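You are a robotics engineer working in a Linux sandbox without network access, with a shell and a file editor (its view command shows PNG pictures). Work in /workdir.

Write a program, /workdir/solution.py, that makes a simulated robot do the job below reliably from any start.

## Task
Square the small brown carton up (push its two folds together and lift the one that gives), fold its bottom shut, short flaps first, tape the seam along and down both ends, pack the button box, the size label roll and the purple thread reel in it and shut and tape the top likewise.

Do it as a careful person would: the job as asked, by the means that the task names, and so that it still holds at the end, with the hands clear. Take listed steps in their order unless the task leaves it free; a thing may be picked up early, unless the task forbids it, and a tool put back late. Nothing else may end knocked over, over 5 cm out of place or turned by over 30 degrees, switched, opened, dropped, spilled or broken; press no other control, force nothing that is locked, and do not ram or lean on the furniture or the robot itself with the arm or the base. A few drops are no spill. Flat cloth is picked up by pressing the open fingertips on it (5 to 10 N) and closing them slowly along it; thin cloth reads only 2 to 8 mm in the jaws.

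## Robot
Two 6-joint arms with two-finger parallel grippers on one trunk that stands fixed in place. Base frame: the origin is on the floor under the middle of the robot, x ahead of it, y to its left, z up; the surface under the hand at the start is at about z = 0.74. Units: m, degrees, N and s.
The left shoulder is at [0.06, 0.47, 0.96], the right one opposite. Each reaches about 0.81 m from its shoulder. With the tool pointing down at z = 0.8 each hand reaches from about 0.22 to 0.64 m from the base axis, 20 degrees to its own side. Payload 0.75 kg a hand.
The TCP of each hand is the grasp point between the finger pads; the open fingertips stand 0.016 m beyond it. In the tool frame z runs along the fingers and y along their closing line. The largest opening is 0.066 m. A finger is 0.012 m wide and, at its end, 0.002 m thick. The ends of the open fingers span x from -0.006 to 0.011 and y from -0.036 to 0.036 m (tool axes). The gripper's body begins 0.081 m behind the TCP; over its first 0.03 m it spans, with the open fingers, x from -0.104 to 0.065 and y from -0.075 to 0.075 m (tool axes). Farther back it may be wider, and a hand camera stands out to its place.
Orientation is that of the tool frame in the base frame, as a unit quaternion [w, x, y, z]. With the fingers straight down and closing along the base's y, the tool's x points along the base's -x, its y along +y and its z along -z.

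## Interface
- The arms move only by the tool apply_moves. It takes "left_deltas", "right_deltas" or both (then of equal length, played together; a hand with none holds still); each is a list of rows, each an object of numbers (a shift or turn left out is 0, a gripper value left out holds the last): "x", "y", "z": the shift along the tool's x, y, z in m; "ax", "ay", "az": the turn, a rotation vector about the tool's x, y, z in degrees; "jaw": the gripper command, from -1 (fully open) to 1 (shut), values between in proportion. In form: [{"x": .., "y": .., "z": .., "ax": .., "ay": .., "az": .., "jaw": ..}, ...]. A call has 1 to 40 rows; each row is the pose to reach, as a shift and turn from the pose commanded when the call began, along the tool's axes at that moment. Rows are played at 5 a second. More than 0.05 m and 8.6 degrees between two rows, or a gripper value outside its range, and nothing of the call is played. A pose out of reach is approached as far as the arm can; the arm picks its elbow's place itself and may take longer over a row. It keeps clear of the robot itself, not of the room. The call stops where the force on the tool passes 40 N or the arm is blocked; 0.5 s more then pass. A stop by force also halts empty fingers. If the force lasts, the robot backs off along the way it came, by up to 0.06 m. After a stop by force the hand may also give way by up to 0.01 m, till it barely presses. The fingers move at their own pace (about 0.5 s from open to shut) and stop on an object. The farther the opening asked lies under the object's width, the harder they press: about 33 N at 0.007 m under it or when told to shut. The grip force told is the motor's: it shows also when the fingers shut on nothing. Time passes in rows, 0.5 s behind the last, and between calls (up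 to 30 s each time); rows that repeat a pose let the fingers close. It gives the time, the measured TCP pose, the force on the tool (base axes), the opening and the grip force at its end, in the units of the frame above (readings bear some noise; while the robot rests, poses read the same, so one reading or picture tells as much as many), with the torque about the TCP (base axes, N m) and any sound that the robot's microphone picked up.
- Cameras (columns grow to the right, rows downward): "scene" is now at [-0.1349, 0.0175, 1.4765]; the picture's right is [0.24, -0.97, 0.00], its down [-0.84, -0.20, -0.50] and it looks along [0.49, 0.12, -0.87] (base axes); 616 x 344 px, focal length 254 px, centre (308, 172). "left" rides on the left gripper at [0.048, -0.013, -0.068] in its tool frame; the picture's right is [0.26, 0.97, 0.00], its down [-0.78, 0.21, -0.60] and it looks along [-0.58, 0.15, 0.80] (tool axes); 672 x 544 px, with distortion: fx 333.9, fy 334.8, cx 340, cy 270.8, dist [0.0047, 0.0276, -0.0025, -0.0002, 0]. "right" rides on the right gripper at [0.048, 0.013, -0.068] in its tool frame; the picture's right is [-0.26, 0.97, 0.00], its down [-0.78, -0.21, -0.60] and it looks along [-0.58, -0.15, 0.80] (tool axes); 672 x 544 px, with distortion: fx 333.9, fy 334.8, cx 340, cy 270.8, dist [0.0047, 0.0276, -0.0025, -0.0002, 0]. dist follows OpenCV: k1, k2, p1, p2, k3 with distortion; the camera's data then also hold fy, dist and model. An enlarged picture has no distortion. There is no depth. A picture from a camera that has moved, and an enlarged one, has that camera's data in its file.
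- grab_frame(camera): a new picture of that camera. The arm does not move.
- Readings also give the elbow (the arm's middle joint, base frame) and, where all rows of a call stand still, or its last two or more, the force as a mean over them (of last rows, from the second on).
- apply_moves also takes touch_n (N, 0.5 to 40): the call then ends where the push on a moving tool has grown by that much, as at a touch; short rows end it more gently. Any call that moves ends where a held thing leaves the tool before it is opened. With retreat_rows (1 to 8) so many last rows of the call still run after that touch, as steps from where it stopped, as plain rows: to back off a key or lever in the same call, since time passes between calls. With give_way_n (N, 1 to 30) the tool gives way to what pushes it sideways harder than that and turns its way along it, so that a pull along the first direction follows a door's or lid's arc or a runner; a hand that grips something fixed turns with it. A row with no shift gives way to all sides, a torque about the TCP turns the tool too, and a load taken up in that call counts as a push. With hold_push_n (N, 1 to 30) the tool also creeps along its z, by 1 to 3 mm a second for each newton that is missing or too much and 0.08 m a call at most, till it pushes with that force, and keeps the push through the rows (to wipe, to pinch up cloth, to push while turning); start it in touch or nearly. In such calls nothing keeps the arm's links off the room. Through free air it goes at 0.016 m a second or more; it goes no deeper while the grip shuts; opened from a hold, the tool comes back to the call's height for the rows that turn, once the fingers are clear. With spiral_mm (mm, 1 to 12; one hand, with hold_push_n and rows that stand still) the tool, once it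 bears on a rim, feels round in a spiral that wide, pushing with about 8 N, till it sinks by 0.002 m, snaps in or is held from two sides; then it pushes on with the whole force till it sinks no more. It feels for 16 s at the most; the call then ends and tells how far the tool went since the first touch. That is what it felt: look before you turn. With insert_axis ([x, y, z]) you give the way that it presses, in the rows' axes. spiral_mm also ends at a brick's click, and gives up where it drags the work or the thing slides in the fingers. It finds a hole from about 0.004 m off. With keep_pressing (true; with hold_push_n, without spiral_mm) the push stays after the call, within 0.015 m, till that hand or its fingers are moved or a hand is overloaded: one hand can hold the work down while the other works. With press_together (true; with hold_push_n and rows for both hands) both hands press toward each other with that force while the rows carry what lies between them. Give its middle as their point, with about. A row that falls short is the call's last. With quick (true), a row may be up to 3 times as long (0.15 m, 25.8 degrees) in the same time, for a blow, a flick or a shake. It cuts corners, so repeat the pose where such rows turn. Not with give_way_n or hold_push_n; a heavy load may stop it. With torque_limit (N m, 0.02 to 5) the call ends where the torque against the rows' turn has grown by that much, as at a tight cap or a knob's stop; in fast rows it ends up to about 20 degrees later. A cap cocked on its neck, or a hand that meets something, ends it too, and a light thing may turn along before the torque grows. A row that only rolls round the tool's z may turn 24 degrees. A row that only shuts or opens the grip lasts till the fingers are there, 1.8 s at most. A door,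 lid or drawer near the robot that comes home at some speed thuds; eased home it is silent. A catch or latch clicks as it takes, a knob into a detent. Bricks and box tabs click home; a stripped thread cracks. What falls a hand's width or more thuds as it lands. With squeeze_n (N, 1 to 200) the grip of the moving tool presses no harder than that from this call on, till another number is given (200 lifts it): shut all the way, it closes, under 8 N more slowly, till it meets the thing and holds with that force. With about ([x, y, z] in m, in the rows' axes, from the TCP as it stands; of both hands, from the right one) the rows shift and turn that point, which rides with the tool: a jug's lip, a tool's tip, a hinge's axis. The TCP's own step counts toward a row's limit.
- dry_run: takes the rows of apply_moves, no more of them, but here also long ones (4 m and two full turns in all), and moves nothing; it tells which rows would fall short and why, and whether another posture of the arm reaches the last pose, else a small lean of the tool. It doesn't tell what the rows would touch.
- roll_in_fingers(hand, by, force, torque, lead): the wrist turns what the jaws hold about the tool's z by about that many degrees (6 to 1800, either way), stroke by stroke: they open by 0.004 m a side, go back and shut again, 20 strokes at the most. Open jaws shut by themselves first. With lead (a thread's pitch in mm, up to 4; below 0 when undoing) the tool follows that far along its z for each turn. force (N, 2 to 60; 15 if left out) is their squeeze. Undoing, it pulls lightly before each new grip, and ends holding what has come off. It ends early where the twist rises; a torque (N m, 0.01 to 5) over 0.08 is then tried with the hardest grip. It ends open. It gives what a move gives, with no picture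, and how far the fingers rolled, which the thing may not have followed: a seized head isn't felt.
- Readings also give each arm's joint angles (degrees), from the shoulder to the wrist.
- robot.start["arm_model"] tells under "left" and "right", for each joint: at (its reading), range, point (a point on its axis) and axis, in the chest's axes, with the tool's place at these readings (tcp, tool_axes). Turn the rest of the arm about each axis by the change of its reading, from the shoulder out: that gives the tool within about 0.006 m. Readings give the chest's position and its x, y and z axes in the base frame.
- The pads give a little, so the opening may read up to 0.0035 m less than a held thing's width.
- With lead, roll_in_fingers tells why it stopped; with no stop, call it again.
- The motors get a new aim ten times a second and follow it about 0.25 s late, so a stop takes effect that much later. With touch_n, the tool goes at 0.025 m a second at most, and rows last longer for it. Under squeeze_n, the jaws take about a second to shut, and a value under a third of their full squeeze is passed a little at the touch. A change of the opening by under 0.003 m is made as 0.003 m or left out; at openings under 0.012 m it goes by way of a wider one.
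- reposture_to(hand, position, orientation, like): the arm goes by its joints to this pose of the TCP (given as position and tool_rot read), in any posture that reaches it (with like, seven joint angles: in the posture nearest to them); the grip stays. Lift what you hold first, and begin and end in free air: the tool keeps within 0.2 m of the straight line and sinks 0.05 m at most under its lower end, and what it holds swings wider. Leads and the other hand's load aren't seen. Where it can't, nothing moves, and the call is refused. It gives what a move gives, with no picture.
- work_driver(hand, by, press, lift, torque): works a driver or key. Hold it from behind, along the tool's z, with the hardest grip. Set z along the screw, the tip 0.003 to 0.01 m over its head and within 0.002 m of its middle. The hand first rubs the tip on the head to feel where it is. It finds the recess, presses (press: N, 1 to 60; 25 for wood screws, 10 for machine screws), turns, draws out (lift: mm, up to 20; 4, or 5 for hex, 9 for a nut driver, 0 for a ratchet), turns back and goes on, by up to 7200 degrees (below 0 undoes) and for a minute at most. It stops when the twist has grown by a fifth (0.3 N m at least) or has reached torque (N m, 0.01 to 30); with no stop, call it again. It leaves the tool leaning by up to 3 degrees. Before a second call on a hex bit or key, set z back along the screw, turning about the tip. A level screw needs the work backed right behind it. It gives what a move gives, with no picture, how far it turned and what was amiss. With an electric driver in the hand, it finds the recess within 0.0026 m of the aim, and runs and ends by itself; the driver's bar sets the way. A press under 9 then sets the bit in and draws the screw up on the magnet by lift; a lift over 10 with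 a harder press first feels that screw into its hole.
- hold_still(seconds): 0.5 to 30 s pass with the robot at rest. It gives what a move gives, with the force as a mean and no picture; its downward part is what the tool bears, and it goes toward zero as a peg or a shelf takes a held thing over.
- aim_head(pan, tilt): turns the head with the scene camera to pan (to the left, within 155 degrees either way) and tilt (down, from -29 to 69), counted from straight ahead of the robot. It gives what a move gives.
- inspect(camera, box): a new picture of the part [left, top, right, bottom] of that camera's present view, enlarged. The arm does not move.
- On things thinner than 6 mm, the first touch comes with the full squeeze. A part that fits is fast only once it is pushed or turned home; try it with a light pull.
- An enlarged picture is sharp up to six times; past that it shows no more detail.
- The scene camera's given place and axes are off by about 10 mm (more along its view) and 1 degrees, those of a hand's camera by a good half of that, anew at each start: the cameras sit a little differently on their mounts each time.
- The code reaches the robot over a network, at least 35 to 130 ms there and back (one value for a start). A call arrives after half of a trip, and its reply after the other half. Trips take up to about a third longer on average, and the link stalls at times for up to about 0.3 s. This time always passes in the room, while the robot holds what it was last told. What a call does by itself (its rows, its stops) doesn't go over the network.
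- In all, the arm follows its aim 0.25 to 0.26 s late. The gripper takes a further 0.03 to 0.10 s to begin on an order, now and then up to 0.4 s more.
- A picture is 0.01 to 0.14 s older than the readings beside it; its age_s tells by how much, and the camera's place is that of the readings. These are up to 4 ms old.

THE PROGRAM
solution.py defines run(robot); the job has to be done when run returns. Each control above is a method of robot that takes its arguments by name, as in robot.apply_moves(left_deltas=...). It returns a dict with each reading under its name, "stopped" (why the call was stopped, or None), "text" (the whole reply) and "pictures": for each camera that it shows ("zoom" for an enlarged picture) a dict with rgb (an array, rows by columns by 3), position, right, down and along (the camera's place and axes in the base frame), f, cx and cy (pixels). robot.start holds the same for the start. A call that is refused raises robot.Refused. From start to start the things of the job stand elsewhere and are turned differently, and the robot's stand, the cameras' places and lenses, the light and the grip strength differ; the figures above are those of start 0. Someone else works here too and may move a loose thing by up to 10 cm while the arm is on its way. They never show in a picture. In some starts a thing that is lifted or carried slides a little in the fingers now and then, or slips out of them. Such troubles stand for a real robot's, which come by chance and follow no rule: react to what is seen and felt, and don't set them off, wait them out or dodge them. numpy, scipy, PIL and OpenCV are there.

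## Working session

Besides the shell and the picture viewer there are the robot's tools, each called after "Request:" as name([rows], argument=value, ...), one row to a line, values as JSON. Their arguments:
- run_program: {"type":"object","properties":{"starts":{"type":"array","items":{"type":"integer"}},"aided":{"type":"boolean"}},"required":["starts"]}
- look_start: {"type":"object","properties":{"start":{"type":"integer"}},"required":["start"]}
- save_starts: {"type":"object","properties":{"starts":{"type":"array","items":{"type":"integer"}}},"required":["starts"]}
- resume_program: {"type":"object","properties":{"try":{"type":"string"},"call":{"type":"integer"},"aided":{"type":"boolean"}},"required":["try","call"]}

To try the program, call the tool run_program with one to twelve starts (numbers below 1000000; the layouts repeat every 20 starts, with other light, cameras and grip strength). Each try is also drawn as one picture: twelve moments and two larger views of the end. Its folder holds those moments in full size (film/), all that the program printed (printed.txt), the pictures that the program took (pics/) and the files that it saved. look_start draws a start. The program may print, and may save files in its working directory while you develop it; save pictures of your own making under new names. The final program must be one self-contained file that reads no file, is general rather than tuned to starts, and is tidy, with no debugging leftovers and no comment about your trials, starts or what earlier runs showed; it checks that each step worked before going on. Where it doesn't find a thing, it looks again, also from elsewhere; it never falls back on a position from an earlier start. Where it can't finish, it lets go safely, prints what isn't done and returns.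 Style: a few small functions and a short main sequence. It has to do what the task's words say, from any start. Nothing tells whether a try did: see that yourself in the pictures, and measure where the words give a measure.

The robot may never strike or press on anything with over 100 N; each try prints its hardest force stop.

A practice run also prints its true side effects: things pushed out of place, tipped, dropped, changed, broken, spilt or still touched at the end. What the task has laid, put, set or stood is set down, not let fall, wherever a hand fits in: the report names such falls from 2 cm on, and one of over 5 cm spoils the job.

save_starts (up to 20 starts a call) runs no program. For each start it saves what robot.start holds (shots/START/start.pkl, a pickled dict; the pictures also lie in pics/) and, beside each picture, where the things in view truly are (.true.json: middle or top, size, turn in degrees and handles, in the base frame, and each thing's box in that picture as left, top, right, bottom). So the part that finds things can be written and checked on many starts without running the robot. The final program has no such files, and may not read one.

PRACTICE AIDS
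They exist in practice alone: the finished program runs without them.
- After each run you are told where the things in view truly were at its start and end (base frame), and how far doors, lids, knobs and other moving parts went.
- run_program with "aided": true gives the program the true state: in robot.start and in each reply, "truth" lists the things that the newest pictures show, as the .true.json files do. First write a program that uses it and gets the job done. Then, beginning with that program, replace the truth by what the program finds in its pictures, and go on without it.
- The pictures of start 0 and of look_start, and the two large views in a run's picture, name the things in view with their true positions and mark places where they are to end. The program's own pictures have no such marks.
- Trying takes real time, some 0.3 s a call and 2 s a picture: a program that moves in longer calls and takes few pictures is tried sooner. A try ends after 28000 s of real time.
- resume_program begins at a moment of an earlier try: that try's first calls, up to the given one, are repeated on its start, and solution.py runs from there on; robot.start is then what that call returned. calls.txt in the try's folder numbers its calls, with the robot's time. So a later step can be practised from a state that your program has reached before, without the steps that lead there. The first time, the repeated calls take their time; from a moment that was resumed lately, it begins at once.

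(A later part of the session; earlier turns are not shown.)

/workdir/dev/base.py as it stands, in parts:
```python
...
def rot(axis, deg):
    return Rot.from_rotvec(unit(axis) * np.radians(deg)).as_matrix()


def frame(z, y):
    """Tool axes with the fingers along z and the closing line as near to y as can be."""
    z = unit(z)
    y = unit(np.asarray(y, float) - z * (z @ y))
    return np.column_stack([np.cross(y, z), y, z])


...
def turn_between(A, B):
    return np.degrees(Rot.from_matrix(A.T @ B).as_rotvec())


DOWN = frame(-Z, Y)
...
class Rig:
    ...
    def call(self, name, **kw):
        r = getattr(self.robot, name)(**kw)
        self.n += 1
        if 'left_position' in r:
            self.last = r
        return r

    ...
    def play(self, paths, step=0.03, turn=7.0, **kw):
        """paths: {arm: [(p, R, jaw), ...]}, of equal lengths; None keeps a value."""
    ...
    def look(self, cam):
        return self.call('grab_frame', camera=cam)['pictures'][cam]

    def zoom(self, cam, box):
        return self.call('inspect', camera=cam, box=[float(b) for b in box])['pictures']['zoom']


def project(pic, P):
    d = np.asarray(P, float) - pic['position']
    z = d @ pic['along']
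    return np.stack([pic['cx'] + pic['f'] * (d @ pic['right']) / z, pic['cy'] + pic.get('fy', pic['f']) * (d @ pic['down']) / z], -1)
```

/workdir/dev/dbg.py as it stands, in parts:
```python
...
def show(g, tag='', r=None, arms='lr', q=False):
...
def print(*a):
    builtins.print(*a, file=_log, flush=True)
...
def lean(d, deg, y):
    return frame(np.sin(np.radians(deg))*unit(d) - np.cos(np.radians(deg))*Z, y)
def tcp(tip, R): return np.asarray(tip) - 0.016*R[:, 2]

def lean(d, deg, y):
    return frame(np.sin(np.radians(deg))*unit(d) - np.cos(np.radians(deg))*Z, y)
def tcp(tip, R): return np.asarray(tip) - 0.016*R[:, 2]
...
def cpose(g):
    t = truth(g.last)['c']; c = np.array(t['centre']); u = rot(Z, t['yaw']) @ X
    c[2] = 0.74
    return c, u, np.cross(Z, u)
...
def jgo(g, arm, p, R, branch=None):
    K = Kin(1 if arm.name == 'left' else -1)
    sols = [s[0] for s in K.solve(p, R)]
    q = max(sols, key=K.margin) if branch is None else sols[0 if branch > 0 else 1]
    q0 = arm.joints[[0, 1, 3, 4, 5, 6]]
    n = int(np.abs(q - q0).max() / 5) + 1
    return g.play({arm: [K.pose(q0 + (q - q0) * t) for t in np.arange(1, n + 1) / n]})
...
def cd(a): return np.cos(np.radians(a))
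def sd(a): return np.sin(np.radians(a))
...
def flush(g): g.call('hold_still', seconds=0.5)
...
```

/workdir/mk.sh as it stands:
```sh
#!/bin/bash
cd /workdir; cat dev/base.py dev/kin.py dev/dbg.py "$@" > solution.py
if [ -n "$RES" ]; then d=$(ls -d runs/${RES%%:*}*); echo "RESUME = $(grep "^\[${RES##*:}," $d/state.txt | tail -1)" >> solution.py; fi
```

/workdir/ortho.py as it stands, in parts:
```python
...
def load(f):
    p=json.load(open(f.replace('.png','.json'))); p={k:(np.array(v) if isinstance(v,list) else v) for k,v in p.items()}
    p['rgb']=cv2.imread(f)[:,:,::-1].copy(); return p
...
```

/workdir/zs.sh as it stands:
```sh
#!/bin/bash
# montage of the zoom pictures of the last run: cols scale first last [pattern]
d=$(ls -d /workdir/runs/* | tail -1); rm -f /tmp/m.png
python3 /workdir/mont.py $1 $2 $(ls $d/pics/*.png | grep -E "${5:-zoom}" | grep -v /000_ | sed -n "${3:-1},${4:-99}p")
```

View /workdir/start0/pics/000_scene.png

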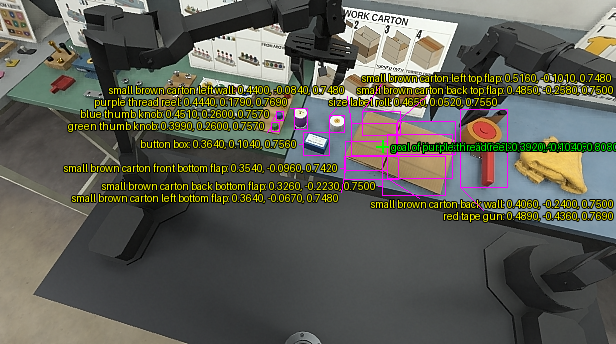

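```bash
cd /workdir && ls runs/047_start6 && ls runs/047_start6/pics | tail -8 && f=$(ls runs/047_start6/pics/*zoom*.json | grep -v true | tail -1) && cat $f && python3 -c "
import cv2,glob
f=sorted(glob.glob('runs/047_start6/pics/*zoom*.png'))[-1]; print(f,cv2.imread(f).shape)"; python3 - <<'E'
import json,glob
t=json.load(open(glob.glob('/workdir/shots/3/pics/*scene*.true.json')[0]))
for x in t['things']:
    if any(k in x['name'] for k in ('carton','tape','reel','label','button','leaf','shirt','table')): print(x)
E
```

```text
calls.txt
film
film.png
log.txt
pics
printed.txt
reads.pkl
solution.py
state.txt
433_zoom.json
433_zoom.png
435_zoom.json
435_zoom.png
437_zoom.json
437_zoom.png
440_zoom.json
440_zoom.png
{"position": [-0.1256, -0.0298, 1.4905], "right": [-0.3432, -0.9393, 0.0], "down": [-0.7201, 0.2631, -0.642], "along": [0.603, -0.2203, -0.7667], "f": 831.1, "cx": 352.4, "cy": 170.1, "age_s": 0.044}runs/047_start6/pics/440_zoom.png (344, 616, 3)
{'name': 'small brown carton', 'centre': [0.347, -0.129, 0.742], 'size': [0.19, 0.096, 0.004], 'yaw': -100.0, 'tilt': 0, 'foot_top_z': [0.74, 0.743]}
{'name': 'button box', 'centre': [0.437, 0.13, 0.756], 'size': [0.075, 0.048, 0.032], 'yaw': 27.0, 'tilt': 0, 'foot_top_z': [0.74, 0.772], 'box': [252, 183, 275, 209]}
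{'name': 'small brown carton inside', 'top': [0.306, -0.122, 0.808], 'size': [0.178, 0.118], 'yaw': -100.0}
{'name': 'size label roll', 'centre': [0.311, 0.056, 0.755], 'size': [0.05, 0.05, 0.03], 'yaw': 44.0, 'tilt': 0, 'foot_top_z': [0.74, 0.77], 'box': [277, 219, 294, 238]}
{'name': 'purple thread reel', 'centre': [0.454, 0.02, 0.769], 'size': [0.044, 0.044, 0.058], 'yaw': 68.0, 'tilt': 0, 'foot_top_z': [0.74, 0.798], 'box': [290, 178, 303, 199]}
{'name': 'small brown carton back wall', 'centre': [0.326, -0.257, 0.75], 'moves': 'turns', 'axis': [-0.99, 0.17, 0.0], 'pivot': [0.31, -0.351, 0.748], 'now': 178.0, 'shut_open': [90.0, 0.0], 'box': [355, 205, 421, 239]}
{'name': 'small brown carton left wall', 'centre': [0.352, -0.1, 0.748], 'moves': 'turns', 'axis': [-0.99, 0.17, 0.0], 'pivot': [0.342, -0.164, 0.748], 'now': 2.0, 'shut_open': [90.0, 0.0], 'box': [313, 203, 356, 231]}
{'name': 'small brown carton back top flap', 'centre': [0.406, -0.271, 0.75], 'handles': [[0.431, -0.275, 0.75]], 'moves': 'turns', 'axis': [0.17, 0.99, 0.0], 'pivot': [0.373, -0.265, 0.75], 'now': 0.0, 'shut_open': [90.0, 0.0], 'box': [357, 189, 415, 211]}
{'name': 'small brown carton front top flap', 'centre': [0.428, -0.143, 0.742], 'handles': [[0.452, -0.147, 0.742]], 'moves': 'turns', 'axis': [-0.17, -0.99, 0.0], 'pivot': [0.395, -0.137, 0.742], 'now': 0.0, 'shut_open': [90.0, 0.0], 'box': [320, 187, 357, 206]}
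{'name': 'small brown carton left top flap', 'centre': [0.429, -0.112, 0.748], 'handles': [[0.453, -0.117, 0.748]], 'moves': 'turns', 'axis': [0.17, 0.99, -0.03], 'pivot': [0.396, -0.107, 0.748], 'now': 0.0, 'shut_open': [90.0, 0.0], 'box': [317, 187, 355, 206]}
{'name': 'small brown carton left bottom flap', 'centre': [0.276, -0.087, 0.748], 'handles': [[0.248, -0.103, 0.749]], 'moves': 'turns', 'axis': [-0.17, -0.99, 0.03], 'pivot': [0.309, -0.092, 0.748], 'now': 0.0, 'shut_open': [90.0, 0.0], 'box': [311, 227, 355, 251]}
{'name': 'small brown carton back bottom flap', 'centre': [0.246, -0.244, 0.75], 'handles': [[0.216, -0.27, 0.75]], 'moves': 'turns', 'axis': [-0.17, -0.99, 0.0], 'pivot': [0.278, -0.249, 0.75], 'now': 0.0, 'shut_open': [90.0, 0.0], 'box': [356, 232, 422, 256]}
{'name': 'small brown carton front bottom flap', 'centre': [0.267, -0.116, 0.742], 'handles': [[0.248, -0.082, 0.742]], 'moves': 'turns', 'axis': [0.17, 0.99, 0.0], 'pivot': [0.3, -0.121, 0.742], 'now': 0.0, 'shut_open': [90.0, 0.0], 'box': [311, 233, 375, 256]}
```

```bash
cd /workdir && cat mont.py; ./zs.sh 3 0.55 1 9; python3 -c "
import pickle
s=pickle.load(open('shots/3/start.pkl','rb')); print([k for k in s]); print(s['text'][:1500]); print({k:v for k,v in s['pictures']['scene'].items() if k!='rgb'})"
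```

```text
import sys
from PIL import Image, ImageDraw
def mont(files,out,cols=2,scale=1.0):
    ims=[Image.open(f).convert('RGB') for f in files]
    ims=[im.resize((int(im.width*scale),int(im.height*scale)),Image.LANCZOS) for im in ims]
    w=max(i.width for i in ims);h=max(i.height for i in ims)
    rows=(len(ims)+cols-1)//cols
    W=Image.new('RGB',(w*cols,h*rows))
    for i,im in enumerate(ims):
        ImageDraw.Draw(im).text((3,3),files[i].split('/')[-1],fill=(255,255,0))
        W.paste(im,((i%cols)*w,(i//cols)*h))
    W.save(out)
if __name__=='__main__':
    mont(sys.argv[3:],'/tmp/m.png',int(sys.argv[1]),float(sys.argv[2]))
['stopped', 'text', 'clock', 'left_position', 'left_tool_rot', 'left_ft_force', 'left_ft_torque', 'left_width', 'left_gripper_force', 'left_joint angles', 'left_elbow', 'right_position', 'right_tool_rot', 'right_ft_force', 'right_ft_torque', 'right_width', 'right_gripper_force', 'right_joint angles', 'right_elbow', 'chest position', 'chest axes', 'head pan, tilt', 'pictures', 'arm_model']
clock: 0.0
left_position: [0.3425, 0.0864, 1.0009]
left_tool_rot: [-0.007, 0.002, 1.0, 0.01]
left_ft_force: [-0.5, 1.0, -0.5]
left_ft_torque: [0.01, -0.04, 0.0]
left_width: 0.066
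left_gripper_force: 0.0
left_joint angles: [53.6, 25.1, 0.0, 66.0, 0.1, 90.2, 53.4]
left_elbow: [0.1671, 0.3242, 1.206]
right_position: [0.3745, -0.1837, 1.0104]
right_tool_rot: [-0.008, -0.003, 1.0, -0.007]
right_ft_force: [0.5, -0.1, 0.4]
right_ft_torque: [0.03, -0.03, 0.0]
right_width: 0.066
right_gripper_force: 0.1
right_joint angles: [42.3, 14.0, 0.0, 81.1, 0.0, 86.1, 42.0]
right_elbow: [0.1569, -0.382, 1.2369]
chest position: [0.0001, -0.0, 0.9601]
chest axes: [[1.0, 0.0004, 0.0], [-0.0004, 1.0, 0.0], [0.0, 0.0, 1.0]]
head pan, tilt: [-2.9, 48.7]
{'position': array([-0.119 , -0.0045,  1.4926]), 'right': array([-0.0496, -0.9988,  0.    ]), 'down': array([-0.7502,  0.0372, -0.6601]), 'along': array([ 0.6593, -0.0327, -0.7511]), 'f': 278.0, 'cx': 308.0, 'cy': 172.0, 'age_s': 0.041}
```

View /tmp/m.png

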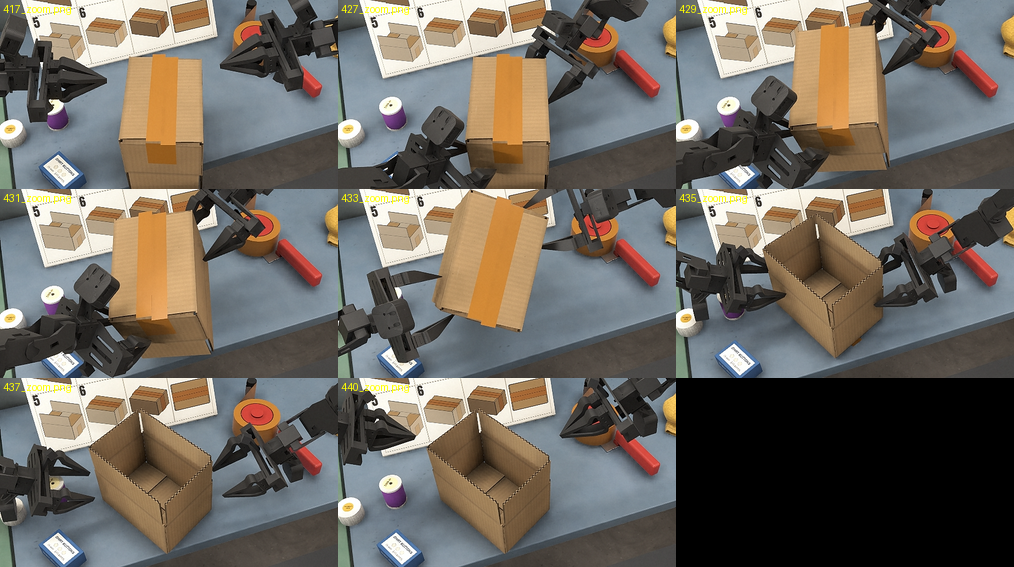

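```bash
cd /workdir && cat > dev/e31.py <<'E'

def rows_to(a, poses):
    return [dict(zip(('x', 'y', 'z', 'ax', 'ay', 'az'), map(float, (*(a.R.T @ (p - a.p)), *turn_between(a.R, R))))) for p, R in poses]
def box_about(pic, P, half, asp=0.56):
    u, v = project(pic, P); w = pic['f'] * half / ((np.asarray(P) - pic['position']) @ pic['along'])
    return [int(max(0, u - w)), int(max(0, v - w * asp)), int(min(616, u + w)), int(min(344, v + w * asp))]
def run(robot):
    g = Rig(robot)
    g.call('aim_head', pan=-15, tilt=52)
    g.play({g.L: [(np.array([0.28, 0.36, 1.05]), DOWN, 1)], g.R: [(np.array([0.28, -0.52, 1.05]), DOWN, 1)]}, step=0.045)
    pic = g.look('scene'); c, u, v = cpose(g)
    g.zoom('scene', box_about(pic, [0.43, c[1] - 0.06, 0.76], 0.52))
    g.zoom('scene', box_about(pic, c + 0.06*u, 0.26))
    g.zoom('scene', box_about(pic, c + [0.04, 0.22, 0.02], 0.18, 1.0))
    g.zoom('scene', box_about(pic, c + [0.08, -0.36, 0.02], 0.18, 1.0))
    def pose(s, P, pitch, yaw, up=True):
        h = rot(Z, yaw) @ X; R = frame(cd(pitch)*h - sd(pitch)*Z, np.cross(h, Z))
        R = R if (R[:, 0] @ (sd(pitch)*h + cd(pitch)*Z) < 0) == up else R @ rot(Z, 180)
        return tcp(np.array(P), R), R
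    y = np.clip(c[1] - 0.03, -0.15, -0.05); x = c[0]
    plan = [((x, y + 0.06, 0.80), 45, -90, (x, y - 0.06, 0.80), 45, 90),
            ((x, y + 0.06, 0.92), 45, -90, (x, y - 0.06, 0.92), 45, 90),
            ((x + 0.07, y + 0.12, 0.80), 45, -90, (x + 0.07, y - 0.12, 0.80), 45, 90),
            ((x - 0.06, y + 0.12, 0.80), 45, -90, (x - 0.06, y - 0.12, 0.80), 45, 90),
            ((x, y + 0.03, 0.88), 24, -90, (x, y - 0.08, 0.88), 85, 90),
            ((x, y + 0.06, 0.86), 25, -60, (x, y - 0.06, 0.86), 25, 60),
            ((x, y + 0.06, 0.80), 45, -90, (x, y - 0.06, 0.80), 45, 90)]
    for k, q in enumerate(plan):
        (pl, RL), (pr, RR) = pose(1, *q[:3]), pose(-1, *q[3:])
        if k == 0:
            jgo(g, g.L, pl + 0.12*Z, RL, 1); jgo(g, g.R, pr + 0.12*Z, RR, 1)
        g.play({g.L: [(pl, RL)], g.R: [(pr, RR)]}); show(g, 'cal', q=True)
        g.zoom('scene', box_about(pic, (pl + pr)/2, 0.2))
    g.look('left'); g.look('right')
    g.play({a: [(a.p + 0.15*Z,)] for a in (g.L, g.R)})
    if abs(c[0] - 0.347) < 0.002:
        u, v = -Y, X
        for y in (-0.12, -0.24):
          for kind in ('v', 'u'):
            for lam in (24, 31, 38):
              for sig in (20, 35, 50):
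                R = rot(v, -sig) @ lean(v, lam, v if kind == 'v' else u)
                if kind == 'u' and R[0, 0] > 0: R = R @ rot(Z, 180)
                xs = np.arange(0.34, 0.22, -0.005)
                r = robot.dry_run(left_deltas=rows_to(g.L, [(tcp([0.34, y, 0.85], R), R)] + [(tcp([x, y, 0.742], R), R) for x in xs]))
                import re
                m = re.search(r'row (\d+)[^;]*', r['text'])
                print(y, kind, lam, sig, (round(xs[max(0, int(m.group(1)) - 2)], 3), m.group(0)[:60]) if m else r['text'][:80])
    flush(g)
E
./mk.sh dev/e31.py && python3 fake.py shot 3
```

```text
call +20 left rows 10: (8, 'limit [  63.   36.   99.  180.   20. -180.]') 2 [ 0.34  -0.077  0.867]
ok 63 calls
```

```bash
cd /workdir && sed -i 's/((x, y + 0.06, 0.86), 25, -60, (x, y - 0.06, 0.86), 25, 60)/((x, y + 0.06, 0.86), 60, -50, (x, y - 0.06, 0.86), 65, 30)/' dev/e31.py && ./mk.sh dev/e31.py && for s in 3 7 12 0 17; do python3 fake.py shot $s; done
```

```text
ok 63 calls
ok 27 calls
ok 27 calls
ok 27 calls
ok 27 calls
```

Request:
run_program(starts=[3,7,12,0,17], aided=true)

```text
start 3: the program ran to its end; ended at 31 s after 63 calls; force stops 0; side effects: none; picture: runs/048_start3/film.png
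truly, at the start (base frame, m): small brown carton middle [0.347, -0.129, 0.742], turned -100.0 degrees; button box middle [0.437, 0.13, 0.756], turned 27.0 degrees; small brown carton inside top [0.306, -0.122, 0.808], turned -100.0 degrees; size label roll middle [0.311, 0.056, 0.755], turned 44.0 degrees; purple thread reel middle [0.454, 0.02, 0.769], turned 68.0 degrees; green thumb knob middle [0.349, 0.21, 0.757], turned -90.0 degrees; small brown carton back wall middle [0.326, -0.257, 0.75], turned to 178.0 degrees (shut 90.0, open 0.0); small brown carton left wall middle [0.352, -0.1, 0.748], turned to 2.0 degrees (shut 90.0, open 0.0); small brown carton back top flap middle [0.406, -0.271, 0.75], turned to 0.0 degrees (shut 90.0, open 0.0); small brown carton front top flap middle [0.428, -0.143, 0.742], turned to 0.0 degrees (shut 90.0, open 0.0); small brown carton left top flap middle [0.429, -0.112, 0.748], turned to 0.0 degrees (shut 90.0, open 0.0); blue thumb knob middle [0.401, 0.21, 0.757], turned -90.0 degrees; yellow thumb knob middle [0.453, 0.21, 0.757], turned -90.0 degrees; small brown carton left bottom flap middle [0.276, -0.087, 0.748], turned to 0.0 degrees (shut 90.0, open 0.0); small brown carton back bottom flap middle [0.246, -0.244, 0.75], turned to 0.0 degrees (shut 90.0, open 0.0); small brown carton front bottom flap middle [0.267, -0.116, 0.742], turned to 0.0 degrees (shut 90.0, open 0.0)
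truly, at the end (base frame, m): small brown carton middle [0.347, -0.129, 0.742], turned -100.0 degrees; button box middle [0.437, 0.13, 0.756], turned 27.0 degrees; small brown carton inside top [0.306, -0.122, 0.808], turned -100.0 degrees; size label roll middle [0.311, 0.056, 0.755], turned 44.0 degrees; purple thread reel middle [0.454, 0.02, 0.769], turned 68.0 degrees; small brown carton left wall middle [0.352, -0.1, 0.748], turned to 2.0 degrees (shut 90.0, open 0.0); small brown carton left bottom flap middle [0.276, -0.087, 0.748], turned to 0.0 degrees (shut 90.0, open 0.0); small brown carton back wall middle [0.326, -0.257, 0.75], turned to 178.0 degrees (shut 90.0, open 0.0); small brown carton left top flap middle [0.429, -0.112, 0.748], turned to 0.0 degrees (shut 90.0, open 0.0); small brown carton front bottom flap middle [0.267, -0.116, 0.742], turned to 0.0 degrees (shut 90.0, open 0.0); small brown carton back top flap middle [0.406, -0.271, 0.75], turned to 0.0 degrees (shut 90.0, open 0.0); small brown carton front top flap middle [0.428, -0.143, 0.742], turned to 0.0 degrees (shut 90.0, open 0.0); small brown carton back bottom flap middle [0.246, -0.244, 0.75], turned to 0.0 degrees (shut 90.0, open 0.0); carton leaflet middle [0.639, -0.16, 0.873], turned -91.0 degrees; red tape gun middle [0.461, -0.479, 0.769], turned 11.0 degrees; green thumb knob middle [0.349, 0.21, 0.757], turned -90.0 degrees
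truly, parts that move: small brown carton back wall turns from 90 (shut) to 0 (open) degrees: 178 at the start, 178 to 178 on the way, 178 at the end; small brown carton left wall turns from 90 (shut) to 0 (open) degrees: 2 at the start, 2 to 2 on the way, 2 at the end; small brown carton back top flap turns from 90 (shut) to 0 (open) degrees: 0 at the start, 0 to 0 on the way, 0 at the end; small brown carton front top flap turns from 90 (shut) to 0 (open) degrees: 0 at the start, 0 to 0 on the way, 0 at the end; small brown carton left top flap turns from 90 (shut) to 0 (open) degrees: 0 at the start, 0 to 0 on the way, 0 at the end; small brown carton left bottom flap turns from 90 (shut) to 0 (open) degrees: 0 at the start, 0 to 0 on the way, 0 at the end; small brown carton back bottom flap turns from 90 (shut) to 0 (open) degrees: 0 at the start, 0 to 0 on the way, 0 at the end; small brown carton front bottom flap turns from 90 (shut) to 0 (open) degrees: 0 at the start, 0 to 0 on the way, 0 at the end

start 7: the program ran to its end; ended at 31 s after 27 calls; force stops 0; side effects: none; picture: runs/048_start7/film.png
truly, at the start (base frame, m): small brown carton middle [0.427, 0.035, 0.742], turned -90.0 degrees; button box middle [0.323, 0.178, 0.756], turned 143.0 degrees; small brown carton inside top [0.385, 0.035, 0.808], turned -90.0 degrees; size label roll middle [0.447, 0.23, 0.755], turned -90.0 degrees; purple thread reel middle [0.593, 0.256, 0.769], turned 13.0 degrees; green thumb knob middle [0.399, 0.36, 0.757], turned -90.0 degrees; blue thumb knob middle [0.451, 0.36, 0.757], turned -90.0 degrees; tension spring middle [0.399, 0.41, 0.757], turned -90.0 degrees; tension spring middle [0.451, 0.41, 0.757], turned -90.0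 degrees; yellow thumb knob middle [0.503, 0.36, 0.757], turned -90.0 degrees; spring peg board middle [0.477, 0.385, 0.747], turned -90.0 degrees; tension spring middle [0.503, 0.41, 0.757], turned -90.0 degrees; red thumb knob middle [0.555, 0.36, 0.757], turned -90.0 degrees; small brown carton back bottom flap middle [0.346, -0.095, 0.75], turned to 0.0 degrees (shut 90.0, open 0.0); small brown carton front bottom flap middle [0.346, 0.035, 0.742], turned to 0.0 degrees (shut 90.0, open 0.0); small brown carton left bottom flap middle [0.35, 0.065, 0.748], turned to 0.0 degrees (shut 90.0, open 0.0)
truly, at the end (base frame, m): small brown carton middle [0.427, 0.035, 0.742], turned -90.0 degrees; button box middle [0.323, 0.178, 0.756], turned 143.0 degrees; small brown carton inside top [0.385, 0.035, 0.808], turned -90.0 degrees; size label roll middle [0.447, 0.23, 0.755], turned -90.0 degrees; purple thread reel middle [0.593, 0.256, 0.769], turned 13.0 degrees; small brown carton left wall middle [0.427, 0.065, 0.748], turned to 2.0 degrees (shut 90.0, open 0.0); small brown carton back wall middle [0.427, -0.095, 0.75], turned to 178.0 degrees (shut 90.0, open 0.0); small brown carton left bottom flap middle [0.35, 0.065, 0.748], turned to 0.0 degrees (shut 90.0, open 0.0); small brown carton front bottom flap middle [0.346, 0.035, 0.742], turned to 0.0 degrees (shut 90.0, open 0.0); small brown carton back bottom flap middle [0.346, -0.095, 0.75], turned to 0.0 degrees (shut 90.0, open 0.0); small brown carton left top flap middle [0.504, 0.065, 0.748], turned to 0.0 degrees (shut 90.0, open 0.0); small brown carton front top flap middle [0.508, 0.035, 0.742], turned to 0.0 degrees (shut 90.0, open 0.0); small brown carton back top flap middle [0.508,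 -0.095, 0.75], turned to 0.0 degrees (shut 90.0, open 0.0); red tape gun middle [0.476, -0.306, 0.769], turned 10.0 degrees; carton leaflet middle [0.686, -0.01, 0.873], turned -90.0 degrees; green thumb knob middle [0.399, 0.36, 0.757], turned -90.0 degrees
truly, parts that move: small brown carton back bottom flap turns from 90 (shut) to 0 (open) degrees: 0 at the start, 0 to 0 on the way, 0 at the end; small brown carton front bottom flap turns from 90 (shut) to 0 (open) degrees: 0 at the start, 0 to 0 on the way, 0 at the end; small brown carton left bottom flap turns from 90 (shut) to 0 (open) degrees: 0 at the start, 0 to 0 on the way, 0 at the end; small brown carton left wall turns from 90 (shut) to 0 (open) degrees: 2 at the start, 2 to 2 on the way, 2 at the end; small brown carton left top flap turns from 90 (shut) to 0 (open) degrees: 0 at the start, 0 to 0 on the way, 0 at the end; small brown carton front top flap turns from 90 (shut) to 0 (open) degrees: 0 at the start, 0 to 0 on the way, 0 at the end; small brown carton back wall turns from 90 (shut) to 0 (open) degrees: 178 at the start, 178 to 178 on the way, 178 at the end; small brown carton back top flap turns from 90 (shut) to 0 (open) degrees: 0 at the start, 0 to 0 on the way, 0 at the end

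start 12: the program ran to its end; ended at 31 s after 27 calls; force stops 0; side effects: none; picture: runs/048_start12/film.png
truly, at the start (base frame, m): small brown carton middle [0.387, -0.248, 0.742], turned -98.0 degrees; button box middle [0.328, 0.02, 0.756], turned -165.0 degrees; small brown carton inside top [0.346, -0.243, 0.808], turned -98.0 degrees; size label roll middle [0.367, -0.063, 0.755], turned 95.0 degrees; purple thread reel middle [0.52, -0.057, 0.769], turned -29.0 degrees; small brown carton back wall middle [0.369, -0.377, 0.75], turned to 178.0 degrees (shut 90.0, open 0.0); small brown carton back bottom flap middle [0.289, -0.366, 0.75], turned to 0.0 degrees (shut 90.0, open 0.0); small brown carton back top flap middle [0.45, -0.388, 0.75], turned to 0.0 degrees (shut 90.0, open 0.0); green thumb knob middle [0.399, 0.11, 0.757], turned -90.0 degrees; small brown carton left bottom flap middle [0.315, -0.208, 0.748], turned to 0.0 degrees (shut 90.0, open 0.0); blue thumb knob middle [0.451, 0.11, 0.757], turned -90.0 degrees; small brown carton front bottom flap middle [0.307, -0.237, 0.742], turned to 0.0 degrees (shut 90.0, open 0.0); tension spring middle [0.399, 0.16, 0.757], turned -90.0 degrees; small brown carton left wall middle [0.391, -0.219, 0.748], turned to 2.0 degrees (shut 90.0, open 0.0); red tape gun middle [0.462, -0.558, 0.769], turned 5.0 degrees; small brown carton front top flap middle [0.468, -0.26, 0.742], turned to 0.0 degrees (shut 90.0, open 0.0)
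truly, at the end (base frame, m): small brown carton middle [0.387, -0.248, 0.742], turned -98.0 degrees; button box middle [0.328, 0.02, 0.756], turned -165.0 degrees; small brown carton inside top [0.346, -0.243, 0.808], turned -98.0 degrees; size label roll middle [0.367, -0.063, 0.755], turned 95.0 degrees; purple thread reel middle [0.52, -0.057, 0.769], turned -29.0 degrees; small brown carton left wall middle [0.391, -0.219, 0.748], turned to 2.0 degrees (shut 90.0, open 0.0); small brown carton left bottom flap middle [0.315, -0.208, 0.748], turned to 0.0 degrees (shut 90.0, open 0.0); small brown carton left top flap middle [0.468, -0.229, 0.748], turned to 0.0 degrees (shut 90.0, open 0.0); small brown carton front bottom flap middle [0.307, -0.237, 0.742], turned to 0.0 degrees (shut 90.0, open 0.0); small brown carton front top flap middle [0.468, -0.26, 0.742], turned to 0.0 degrees (shut 90.0, open 0.0); small brown carton back wall middle [0.369, -0.377, 0.75], turned to 178.0 degrees (shut 90.0, open 0.0); small brown carton back bottom flap middle [0.289, -0.366, 0.75], turned to 0.0 degrees (shut 90.0, open 0.0); green thumb knob middle [0.399, 0.11, 0.757], turned -90.0 degrees; small brown carton back top flap middle [0.45, -0.388, 0.75], turned to 0.0 degrees (shut 90.0, open 0.0); blue thumb knob middle [0.451, 0.11, 0.757], turned -90.0 degrees; yellow thumb knob middle [0.503, 0.11, 0.757], turned -90.0 degrees
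truly, parts that move: small brown carton back wall turns from 90 (shut) to 0 (open) degrees: 178 at the start, 178 to 178 on the way, 178 at the end; small brown carton back bottom flap turns from 90 (shut) to 0 (open) degrees: 0 at the start, 0 to 0 on the way, 0 at the end; small brown carton back top flap turns from 90 (shut) to 0 (open) degrees: 0 at the start, 0 to 0 on the way, 0 at the end; small brown carton left bottom flap turns from 90 (shut) to 0 (open) degrees: 0 at the start, 0 to 0 on the way, 0 at the end; small brown carton front bottom flap turns from 90 (shut) to 0 (open) degrees: 0 at the start, 0 to 0 on the way, 0 at the end; small brown carton left wall turns from 90 (shut) to 0 (open) degrees: 2 at the start, 2 to 2 on the way, 2 at the end; small brown carton front top flap turns from 90 (shut) to 0 (open) degrees: 0 at the start, 0 to 0 on the way, 0 at the end; small brown carton left top flap turns from 90 (shut) to 0 (open) degrees: 0 at the start, 0 to 0 on the way, 0 at the end

start 0: the program ran to its end; ended at 30 s after 27 calls; force stops 0; side effects: none; picture: runs/048_start0/film.png
truly, at the start (base frame, m): small brown carton middle [0.434, -0.113, 0.742], turned -102.0 degrees; button box middle [0.364, 0.104, 0.756], turned 82.0 degrees; small brown carton inside top [0.392, -0.104, 0.808], turned -102.0 degrees; size label roll middle [0.465, 0.052, 0.755], turned 161.0 degrees; purple thread reel middle [0.444, 0.179, 0.769], turned -99.0 degrees; small brown carton back bottom flap middle [0.326, -0.223, 0.75], turned to 0.0 degrees (shut 90.0, open 0.0); small brown carton back wall middle [0.406, -0.24, 0.75], turned to 178.0 degrees (shut 90.0, open 0.0); small brown carton back top flap middle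 [0.485, -0.258, 0.75], turned to 0.0 degrees (shut 90.0, open 0.0); small brown carton front bottom flap middle [0.354, -0.096, 0.742], turned to 0.0 degrees (shut 90.0, open 0.0); small brown carton left bottom flap middle [0.364, -0.067, 0.748], turned to 0.0 degrees (shut 90.0, open 0.0); small brown carton left wall middle [0.44, -0.084, 0.748], turned to 2.0 degrees (shut 90.0, open 0.0); small brown carton front top flap middle [0.513, -0.131, 0.742], turned to 0.0 degrees (shut 90.0, open 0.0); small brown carton left top flap middle [0.516, -0.101, 0.748], turned to 0.0 degrees (shut 90.0, open 0.0); green thumb knob middle [0.399, 0.26, 0.757], turned -90.0 degrees; blue thumb knob middle [0.451, 0.26, 0.757], turned -90.0 degrees; red tape gun middle [0.489, -0.436, 0.769], turned -6.0 degrees
truly, at the end (base frame, m): small brown carton middle [0.434, -0.113, 0.742], turned -102.0 degrees; button box middle [0.364, 0.104, 0.756], turned 82.0 degrees; small brown carton inside top [0.392, -0.104, 0.808], turned -102.0 degrees; size label roll middle [0.465, 0.052, 0.755], turned 161.0 degrees; purple thread reel middle [0.444, 0.179, 0.769], turned -99.0 degrees; small brown carton left wall middle [0.44, -0.084, 0.748], turned to 2.0 degrees (shut 90.0, open 0.0); small brown carton left bottom flap middle [0.364, -0.067, 0.748], turned to 0.0 degrees (shut 90.0, open 0.0); small brown carton left top flap middle [0.516, -0.101, 0.748], turned to 0.0 degrees (shut 90.0, open 0.0); small brown carton front bottom flap middle [0.354, -0.096, 0.742], turned to 0.0 degrees (shut 90.0, open 0.0); small brown carton back wall middle [0.406, -0.24, 0.75], turned to 178.0 degrees (shut 90.0, open 0.0); small brown carton front top flap middle [0.513, -0.131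, 0.742], turned to 0.0 degrees (shut 90.0, open 0.0); small brown carton back top flap middle [0.485, -0.258, 0.75], turned to 0.0 degrees (shut 90.0, open 0.0); small brown carton back bottom flap middle [0.326, -0.223, 0.75], turned to 0.0 degrees (shut 90.0, open 0.0); carton leaflet middle [0.676, -0.036, 0.873], turned -90.0 degrees; red tape gun middle [0.489, -0.436, 0.769], turned -6.0 degrees; blue thumb knob middle [0.451, 0.26, 0.757], turned -90.0 degrees
truly, parts that move: small brown carton back bottom flap turns from 90 (shut) to 0 (open) degrees: 0 at the start, 0 to 0 on the way, 0 at the end; small brown carton back wall turns from 90 (shut) to 0 (open) degrees: 178 at the start, 178 to 178 on the way, 178 at the end; small brown carton back top flap turns from 90 (shut) to 0 (open) degrees: 0 at the start, 0 to 0 on the way, 0 at the end; small brown carton front bottom flap turns from 90 (shut) to 0 (open) degrees: 0 at the start, 0 to 0 on the way, 0 at the end; small brown carton left bottom flap turns from 90 (shut) to 0 (open) degrees: 0 at the start, 0 to 0 on the way, 0 at the end; small brown carton left wall turns from 90 (shut) to 0 (open) degrees: 2 at the start, 2 to 2 on the way, 2 at the end; small brown carton front top flap turns from 90 (shut) to 0 (open) degrees: 0 at the start, 0 to 0 on the way, 0 at the end; small brown carton left top flap turns from 90 (shut) to 0 (open) degrees: 0 at the start, 0 to 0 on the way, 0 at the end

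start 17: the program ran to its end; ended at 28 s after 27 calls; force stops 0; side effects: none; picture: runs/048_start17/film.png
truly, at the start (base frame, m): small brown carton middle [0.471, -0.098, 0.742], turned -100.0 degrees; button box middle [0.361, 0.068, 0.756], turned -80.0 degrees; small brown carton inside top [0.429, -0.091, 0.808], turned -100.0 degrees; size label roll middle [0.539, 0.069, 0.755], turned 62.0 degrees; purple thread reel middle [0.444, 0.061, 0.769], turned 21.0 degrees; green thumb knob middle [0.399, 0.21, 0.757], turned -90.0 degrees; blue thumb knob middle [0.451, 0.21, 0.757], turned -90.0 degrees; small brown carton left bottom flap middle [0.4, -0.055, 0.748], turned to 0.0 degrees (shut 90.0, open 0.0); tension spring middle [0.399, 0.26, 0.757], turned -90.0 degrees; small brown carton back bottom flap middle [0.368, -0.212, 0.75], turned to 0.0 degrees (shut 90.0, open 0.0); small brown carton front bottom flap middle [0.391, -0.084, 0.742], turned to 0.0 degrees (shut 90.0, open 0.0); yellow thumb knob middle [0.503, 0.21, 0.757], turned -90.0 degrees; tension spring middle [0.451, 0.26, 0.757], turned -90.0 degrees; small brown carton back wall middle [0.448, -0.226, 0.75], turned to 178.0 degrees (shut 90.0, open 0.0); spring peg board middle [0.477, 0.235, 0.747], turned -90.0 degrees; small brown carton left wall middle [0.476, -0.069, 0.748], turned to 2.0 degrees (shut 90.0, open 0.0)
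truly, at the end (base frame, m): small brown carton middle [0.471, -0.098, 0.742], turned -100.0 degrees; button box middle [0.361, 0.068, 0.756], turned -80.0 degrees; small brown carton inside top [0.429, -0.091, 0.808], turned -100.0 degrees; size label roll middle [0.539, 0.069, 0.755], turned 62.0 degrees; purple thread reel middle [0.444, 0.061, 0.769], turned 21.0 degrees; small brown carton left wall middle [0.476, -0.069, 0.748], turned to 2.0 degrees (shut 90.0, open 0.0); small brown carton back wall middle [0.448, -0.226, 0.75], turned to 178.0 degrees (shut 90.0, open 0.0); small brown carton left bottom flap middle [0.4, -0.055, 0.748], turned to 0.0 degrees (shut 90.0, open 0.0); small brown carton left top flap middle [0.552, -0.082, 0.748], turned to 0.0 degrees (shut 90.0, open 0.0); small brown carton back top flap middle [0.528, -0.24, 0.75], turned to 0.0 degrees (shut 90.0, open 0.0); small brown carton front bottom flap middle [0.391, -0.084, 0.742], turned to 0.0 degrees (shut 90.0, open 0.0); small brown carton front top flap middle [0.551, -0.113, 0.742], turned to 0.0 degrees (shut 90.0, open 0.0); small brown carton back bottom flap middle [0.368, -0.212, 0.75], turned to 0.0 degrees (shut 90.0, open 0.0); carton leaflet middle [0.692, -0.181, 0.873], turned -90.0 degrees; blue thumb knob middle [0.451, 0.21, 0.757], turned -90.0 degrees; yellow thumb knob middle [0.503, 0.21, 0.757], turned -90.0 degrees
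truly, parts that move: small brown carton left bottom flap turns from 90 (shut) to 0 (open) degrees: 0 at the start, 0 to 0 on the way, 0 at the end; small brown carton back bottom flap turns from 90 (shut) to 0 (open) degrees: 0 at the start, 0 to 0 on the way, 0 at the end; small brown carton front bottom flap turns from 90 (shut) to 0 (open) degrees: 0 at the start, 0 to 0 on the way, 0 at the end; small brown carton back wall turns from 90 (shut) to 0 (open) degrees: 178 at the start, 178 to 178 on the way, 178 at the end; small brown carton left wall turns from 90 (shut) to 0 (open) degrees: 2 at the start, 2 to 2 on the way, 2 at the end; small brown carton left top flap turns from 90 (shut) to 0 (open) degrees: 0 at the start, 0 to 0 on the way, 0 at the end; small brown carton front top flap turns from 90 (shut) to 0 (open) degrees: 0 at the start, 0 to 0 on the way, 0 at the end; small brown carton back top flap turns from 90 (shut) to 0 (open) degrees: 0 at the start, 0 to 0 on the way, 0 at the end
```

```bash
cd /workdir; grep -v '^#' runs/048_start3/log.txt | grep -E '^-0' | sed -E 's/np.float64//; s/the arm would meet the robot.s//' | cut -c1-70 | paste - - - | cut -c1-230; grep cal runs/048_start3/log.txt | cut -c1-200; python3 -c "
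import cv2,glob
for f in sorted(glob.glob('runs/048_start3/pics/*zoom*.png')): print(f[-12:],cv2.imread(f).shape, end='; ')"; python3 mont.py 3 0.62 $(ls runs/048_start3/pics/*zoom*.png | head -11)
```

```text
-0.12 v 24 20 ((0.285), 'row 13, 14, 15, 16, 17, 18, 19, 20, 21, 22, 2	-0.12 v 24 35 ((0.285), 'row 13, 14, 15, 16, 17, 18, 19, 20, 21, 22, 2	-0.12 v 24 50 ((0.34), 'row 1, 2, 3, 4, 5, 6, 13, 14, 15, 16, 17, 18, 
-0.12 v 31 20 ((0.29), 'row 12, 13, 14, 15, 16, 17, 18, 19, 20, 21, 22	-0.12 v 31 35 ((0.29), 'row 12, 13, 14, 15, 16, 17, 18, 19, 20, 21, 22	-0.12 v 31 50 ((0.34), 'row 1, 11, 12, 13, 14, 15, 16, 17, 18, 19, 20,
-0.12 v 38 20 ((0.3), 'row 10, 11, 12, 13, 14, 15, 16, 17, 18, 19, 20,	-0.12 v 38 35 ((0.305), 'row 9, 10, 11, 12, 13, 14, 15, 16, 17, 18, 19	-0.12 v 38 50 ((0.34), 'row 1, 8, 9, 10, 11, 12, 13, 14, 15, 16, 17, 1
-0.12 u 24 20 ((0.27), 'row 16, 17, 18, 19, 20, 21, 22, 23, 24, 25, 26	-0.12 u 24 35 ((0.27), 'row 16, 17, 18, 19, 20, 21, 22, 23, 24, 25, 26	-0.12 u 24 50 ((0.27), 'row 16, 17, 18, 19, 20, 21, 22, 23, 24, 25, 26
-0.12 u 31 20 ((0.275), 'row 15, 16, 17, 18, 19, 20, 21, 22, 23, 24, 2	-0.12 u 31 35 ((0.275), 'row 15, 16, 17, 18, 19, 20, 21, 22, 23, 24, 2	-0.12 u 31 50 ((0.34), 'row 1, 2, 3, 4, 5, 6, 7, 8, 9, 10, 11, 12, 13,
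-0.12 u 38 20 ((0.28), 'row 14, 15, 16, 17, 18, 19, 20, 21, 22, 23, 24	-0.12 u 38 35 ((0.305), 'row 9, 10, 11, 12, 13, 14, 15, 16, 17, 18, 19	-0.12 u 38 50 ((0.34), 'row 1, 2, 3, 4, 5, 6, 7, 8, 9, 10, 11, 12, 13,
-0.24 v 24 20 ((0.34), 'row 1, 2, 3, 4, 5, 6, 7, 8, 9, 10, 11, 12, 13,	-0.24 v 24 35 ((0.34), 'row 1, 2, 3, 4, 5, 6, 7, 8, 9, 10, 11, 12, 13,	-0.24 v 24 50 ((0.34), 'row 2, 3, 4, 5, 6, 7, 8, 9, 10, 11, 12, 13, 14
-0.24 v 31 20 ((0.34), 'row 1, 2, 3, 4, 5, 6, 7, 8, 9, 10, 11, 12, 13,	-0.24 v 31 35 ((0.34), 'row 1, 2, 3, 4, 5, 6, 7, 8, 9, 10, 11, 12, 13,	-0.24 v 31 50 ((0.34), 'row 2, 3, 4, 5, 6, 7, 8, 9, 10, 11, 12, 13, 14
-0.24 v 38 20 ((0.34), 'row 1, 2, 3, 4, 5, 6, 7, 8, 9, 10, 11, 12, 13,	-0.24 v 38 35 ((0.34), 'row 1, 2, 3, 4, 5, 6, 7, 8, 9, 10, 11, 12, 13,	-0.24 v 38 50 ((0.34), 'row 2, 3, 4, 5, 6, 7, 8, 9, 10, 11, 12, 13, 14
-0.24 u 24 20 ((0.34), 'row 1, 2, 3, 4, 5, 6, 7, 8, 9, 10, 11, 12, 13,	-0.24 u 24 35 ((0.34), 'row 1, 2, 3, 4, 5, 6, 7, 8, 9, 10, 11, 12, 13,	-0.24 u 24 50 ((0.34), 'row 2, 3, 4, 5, 6, 7, 8, 9, 10, 11, 12, 13, 14
-0.24 u 31 20 ((0.34), 'row 1, 2, 3, 4, 5, 6, 7, 8, 9, 10, 11, 12, 13,	-0.24 u 31 35 ((0.34), 'row 1, 2, 3, 4, 5, 6, 7, 8, 9, 10, 11, 12, 13,	-0.24 u 31 50 ((0.34), 'row 2, 3, 4, 5, 6, 7, 8, 9, 10, 11, 12, 13, 14
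-0.24 u 38 20 ((0.34), 'row 1, 2, 3, 4, 5, 6, 7, 8, 9, 10, 11, 12, 13,	-0.24 u 38 35 ((0.34), 'row 1, 2, 3, 4, 5, 6, 7, 8, 9, 10, 11, 12, 13,	-0.24 u 38 50 ((0.34), 'row 2, 3, 4, 5, 6, 7, 8, 9, 10, 11, 12, 13, 14
#10 cal |L 350 -80 818 e 3 -2 7 F 2 -2 4 w0 q 55 45 80 59 28 -82 |R 350 -220 816 e 4 1 5 F 2 0 4 w0 q 20 21 130 80 42 -139
#12 cal |L 347 -76 916 e 0 2 -15 F 0 1 -5 w0 q 55 35 76 41 38 -61 |R 344 -222 926 e -3 -1 -6 F 0 1 -6 w0 q 20 3 127 59 51 -109
#14 cal |L 417 -22 818 e 0 -3 7 F 0 -1 3 w0 q 44 45 80 60 36 -91 |R 415 -278 814 e -2 3 3 F -6 0 4 w0 q 8 27 119 66 51 -133
#16 cal |L 289 -20 804 e 2 -1 -7 F 6 -8 -6 w0 q 57 35 104 85 23 -110 |R 290 -279 812 e 3 3 1 F 6 0 -5 w0 q 12 15 146 82 45 -152
#18 cal |L 343 -105 887 e -4 0 1 F -6 10 4 w0 q 54 41 85 100 33 -120 |R 345 -233 896 e -2 -1 1 F -5 -5 0 w0 q 37 8 113 5 56 -56
#20 cal |L 344 -81 876 e 2 3 2 F -4 13 0 w0 q 65 40 69 -12 42 22 |R 342 -213 874 e 1 1 -1 F 6 4 -1 w0 q 46 4 128 -16 25 29
#22 cal |L 346 -80 815 e -1 -2 4 F -4 5 4 w0 q 55 45 80 59 28 -82 |R 345 -219 814 e -2 2 3 F -5 -2 3 w0 q 21 21 131 81 42 -139
004_zoom.png (344, 616, 3); 005_zoom.png (344, 616, 3); 006_zoom.png (344, 616, 3); 007_zoom.png (344, 616, 3); 012_zoom.png (344, 616, 3); 014_zoom.png (344, 616, 3); 016_zoom.png (344, 616, 3); 019_zoom.png (344, 616, 3); 021_zoom.png (344, 616, 3); 023_zoom.png (344, 616, 3); 026_zoom.png (344, 616, 3); 
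```

View /tmp/m.png

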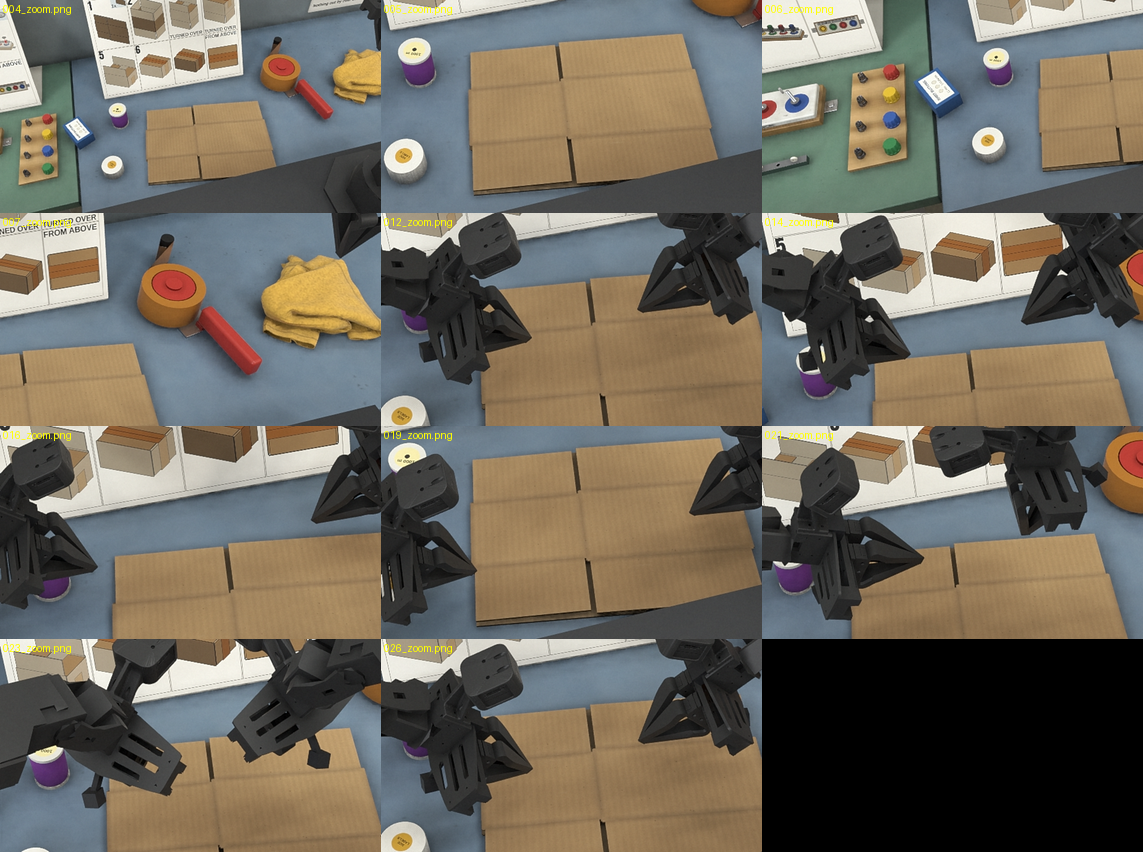

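```bash
cd /workdir
ls runs/048_start3/pics | head -30; python3 - <<'E'
import pickle
f=open('/workdir/runs/048_start3/reads.pkl','rb'); 
while True:
    try: x=pickle.load(f)
    except EOFError: break
    if x[0] in (4,5,11): print(x[0],[(t['name'][-18:],t.get('box')) for t in x[1].get('truth') or []], x[1].get('left_position'))
E
```

```text
000_left.json
000_left.png
000_right.json
000_right.png
000_scene.json
000_scene.png
003_scene.json
003_scene.png
004_zoom.json
004_zoom.png
005_zoom.json
005_zoom.png
006_zoom.json
006_zoom.png
007_zoom.json
007_zoom.png
012_zoom.json
012_zoom.png
014_zoom.json
014_zoom.png
016_zoom.json
016_zoom.png
019_zoom.json
019_zoom.png
021_zoom.json
021_zoom.png
023_zoom.json
023_zoom.png
026_zoom.json
026_zoom.png
4 [('small brown carton', None), ('button box', None), ('rown carton inside', None), ('size label roll', None), ('purple thread reel', None), ('tension spring', None), ('eyelet bar', None), ('tension spring', None), ('green thumb knob', None), ('red tape gun', None), ('blue thumb knob', None), ('tension spring', None), ('spring peg board', None), ('yellow thumb knob', None), ('yellow t-shirt', None), ('tension spring', None)] [0.2808, 0.3584, 1.0496]
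5 [('small brown carton', None), ('button box', None), ('rown carton inside', None), ('size label roll', None), ('purple thread reel', None), ('tension spring', None), ('eyelet bar', None), ('tension spring', None), ('green thumb knob', None), ('red tape gun', None), ('blue thumb knob', None), ('tension spring', None), ('spring peg board', None), ('yellow thumb knob', None), ('yellow t-shirt', None), ('tension spring', None)] [0.2808, 0.3584, 1.0496]
11 [('small brown carton', None), ('button box', None), ('rown carton inside', None), ('size label roll', None), ('purple thread reel', None), ('n carton left wall', None), ('n carton back wall', None), ('rton back top flap', None), ('n left bottom flap', None), ('rton left top flap', None), (' front bottom flap', None), ('ton front top flap', None), ('n back bottom flap', None), ('carton leaflet', None), ('red tape gun', None), ('green thumb knob', None)] [0.3503, -0.0805, 0.818]
```

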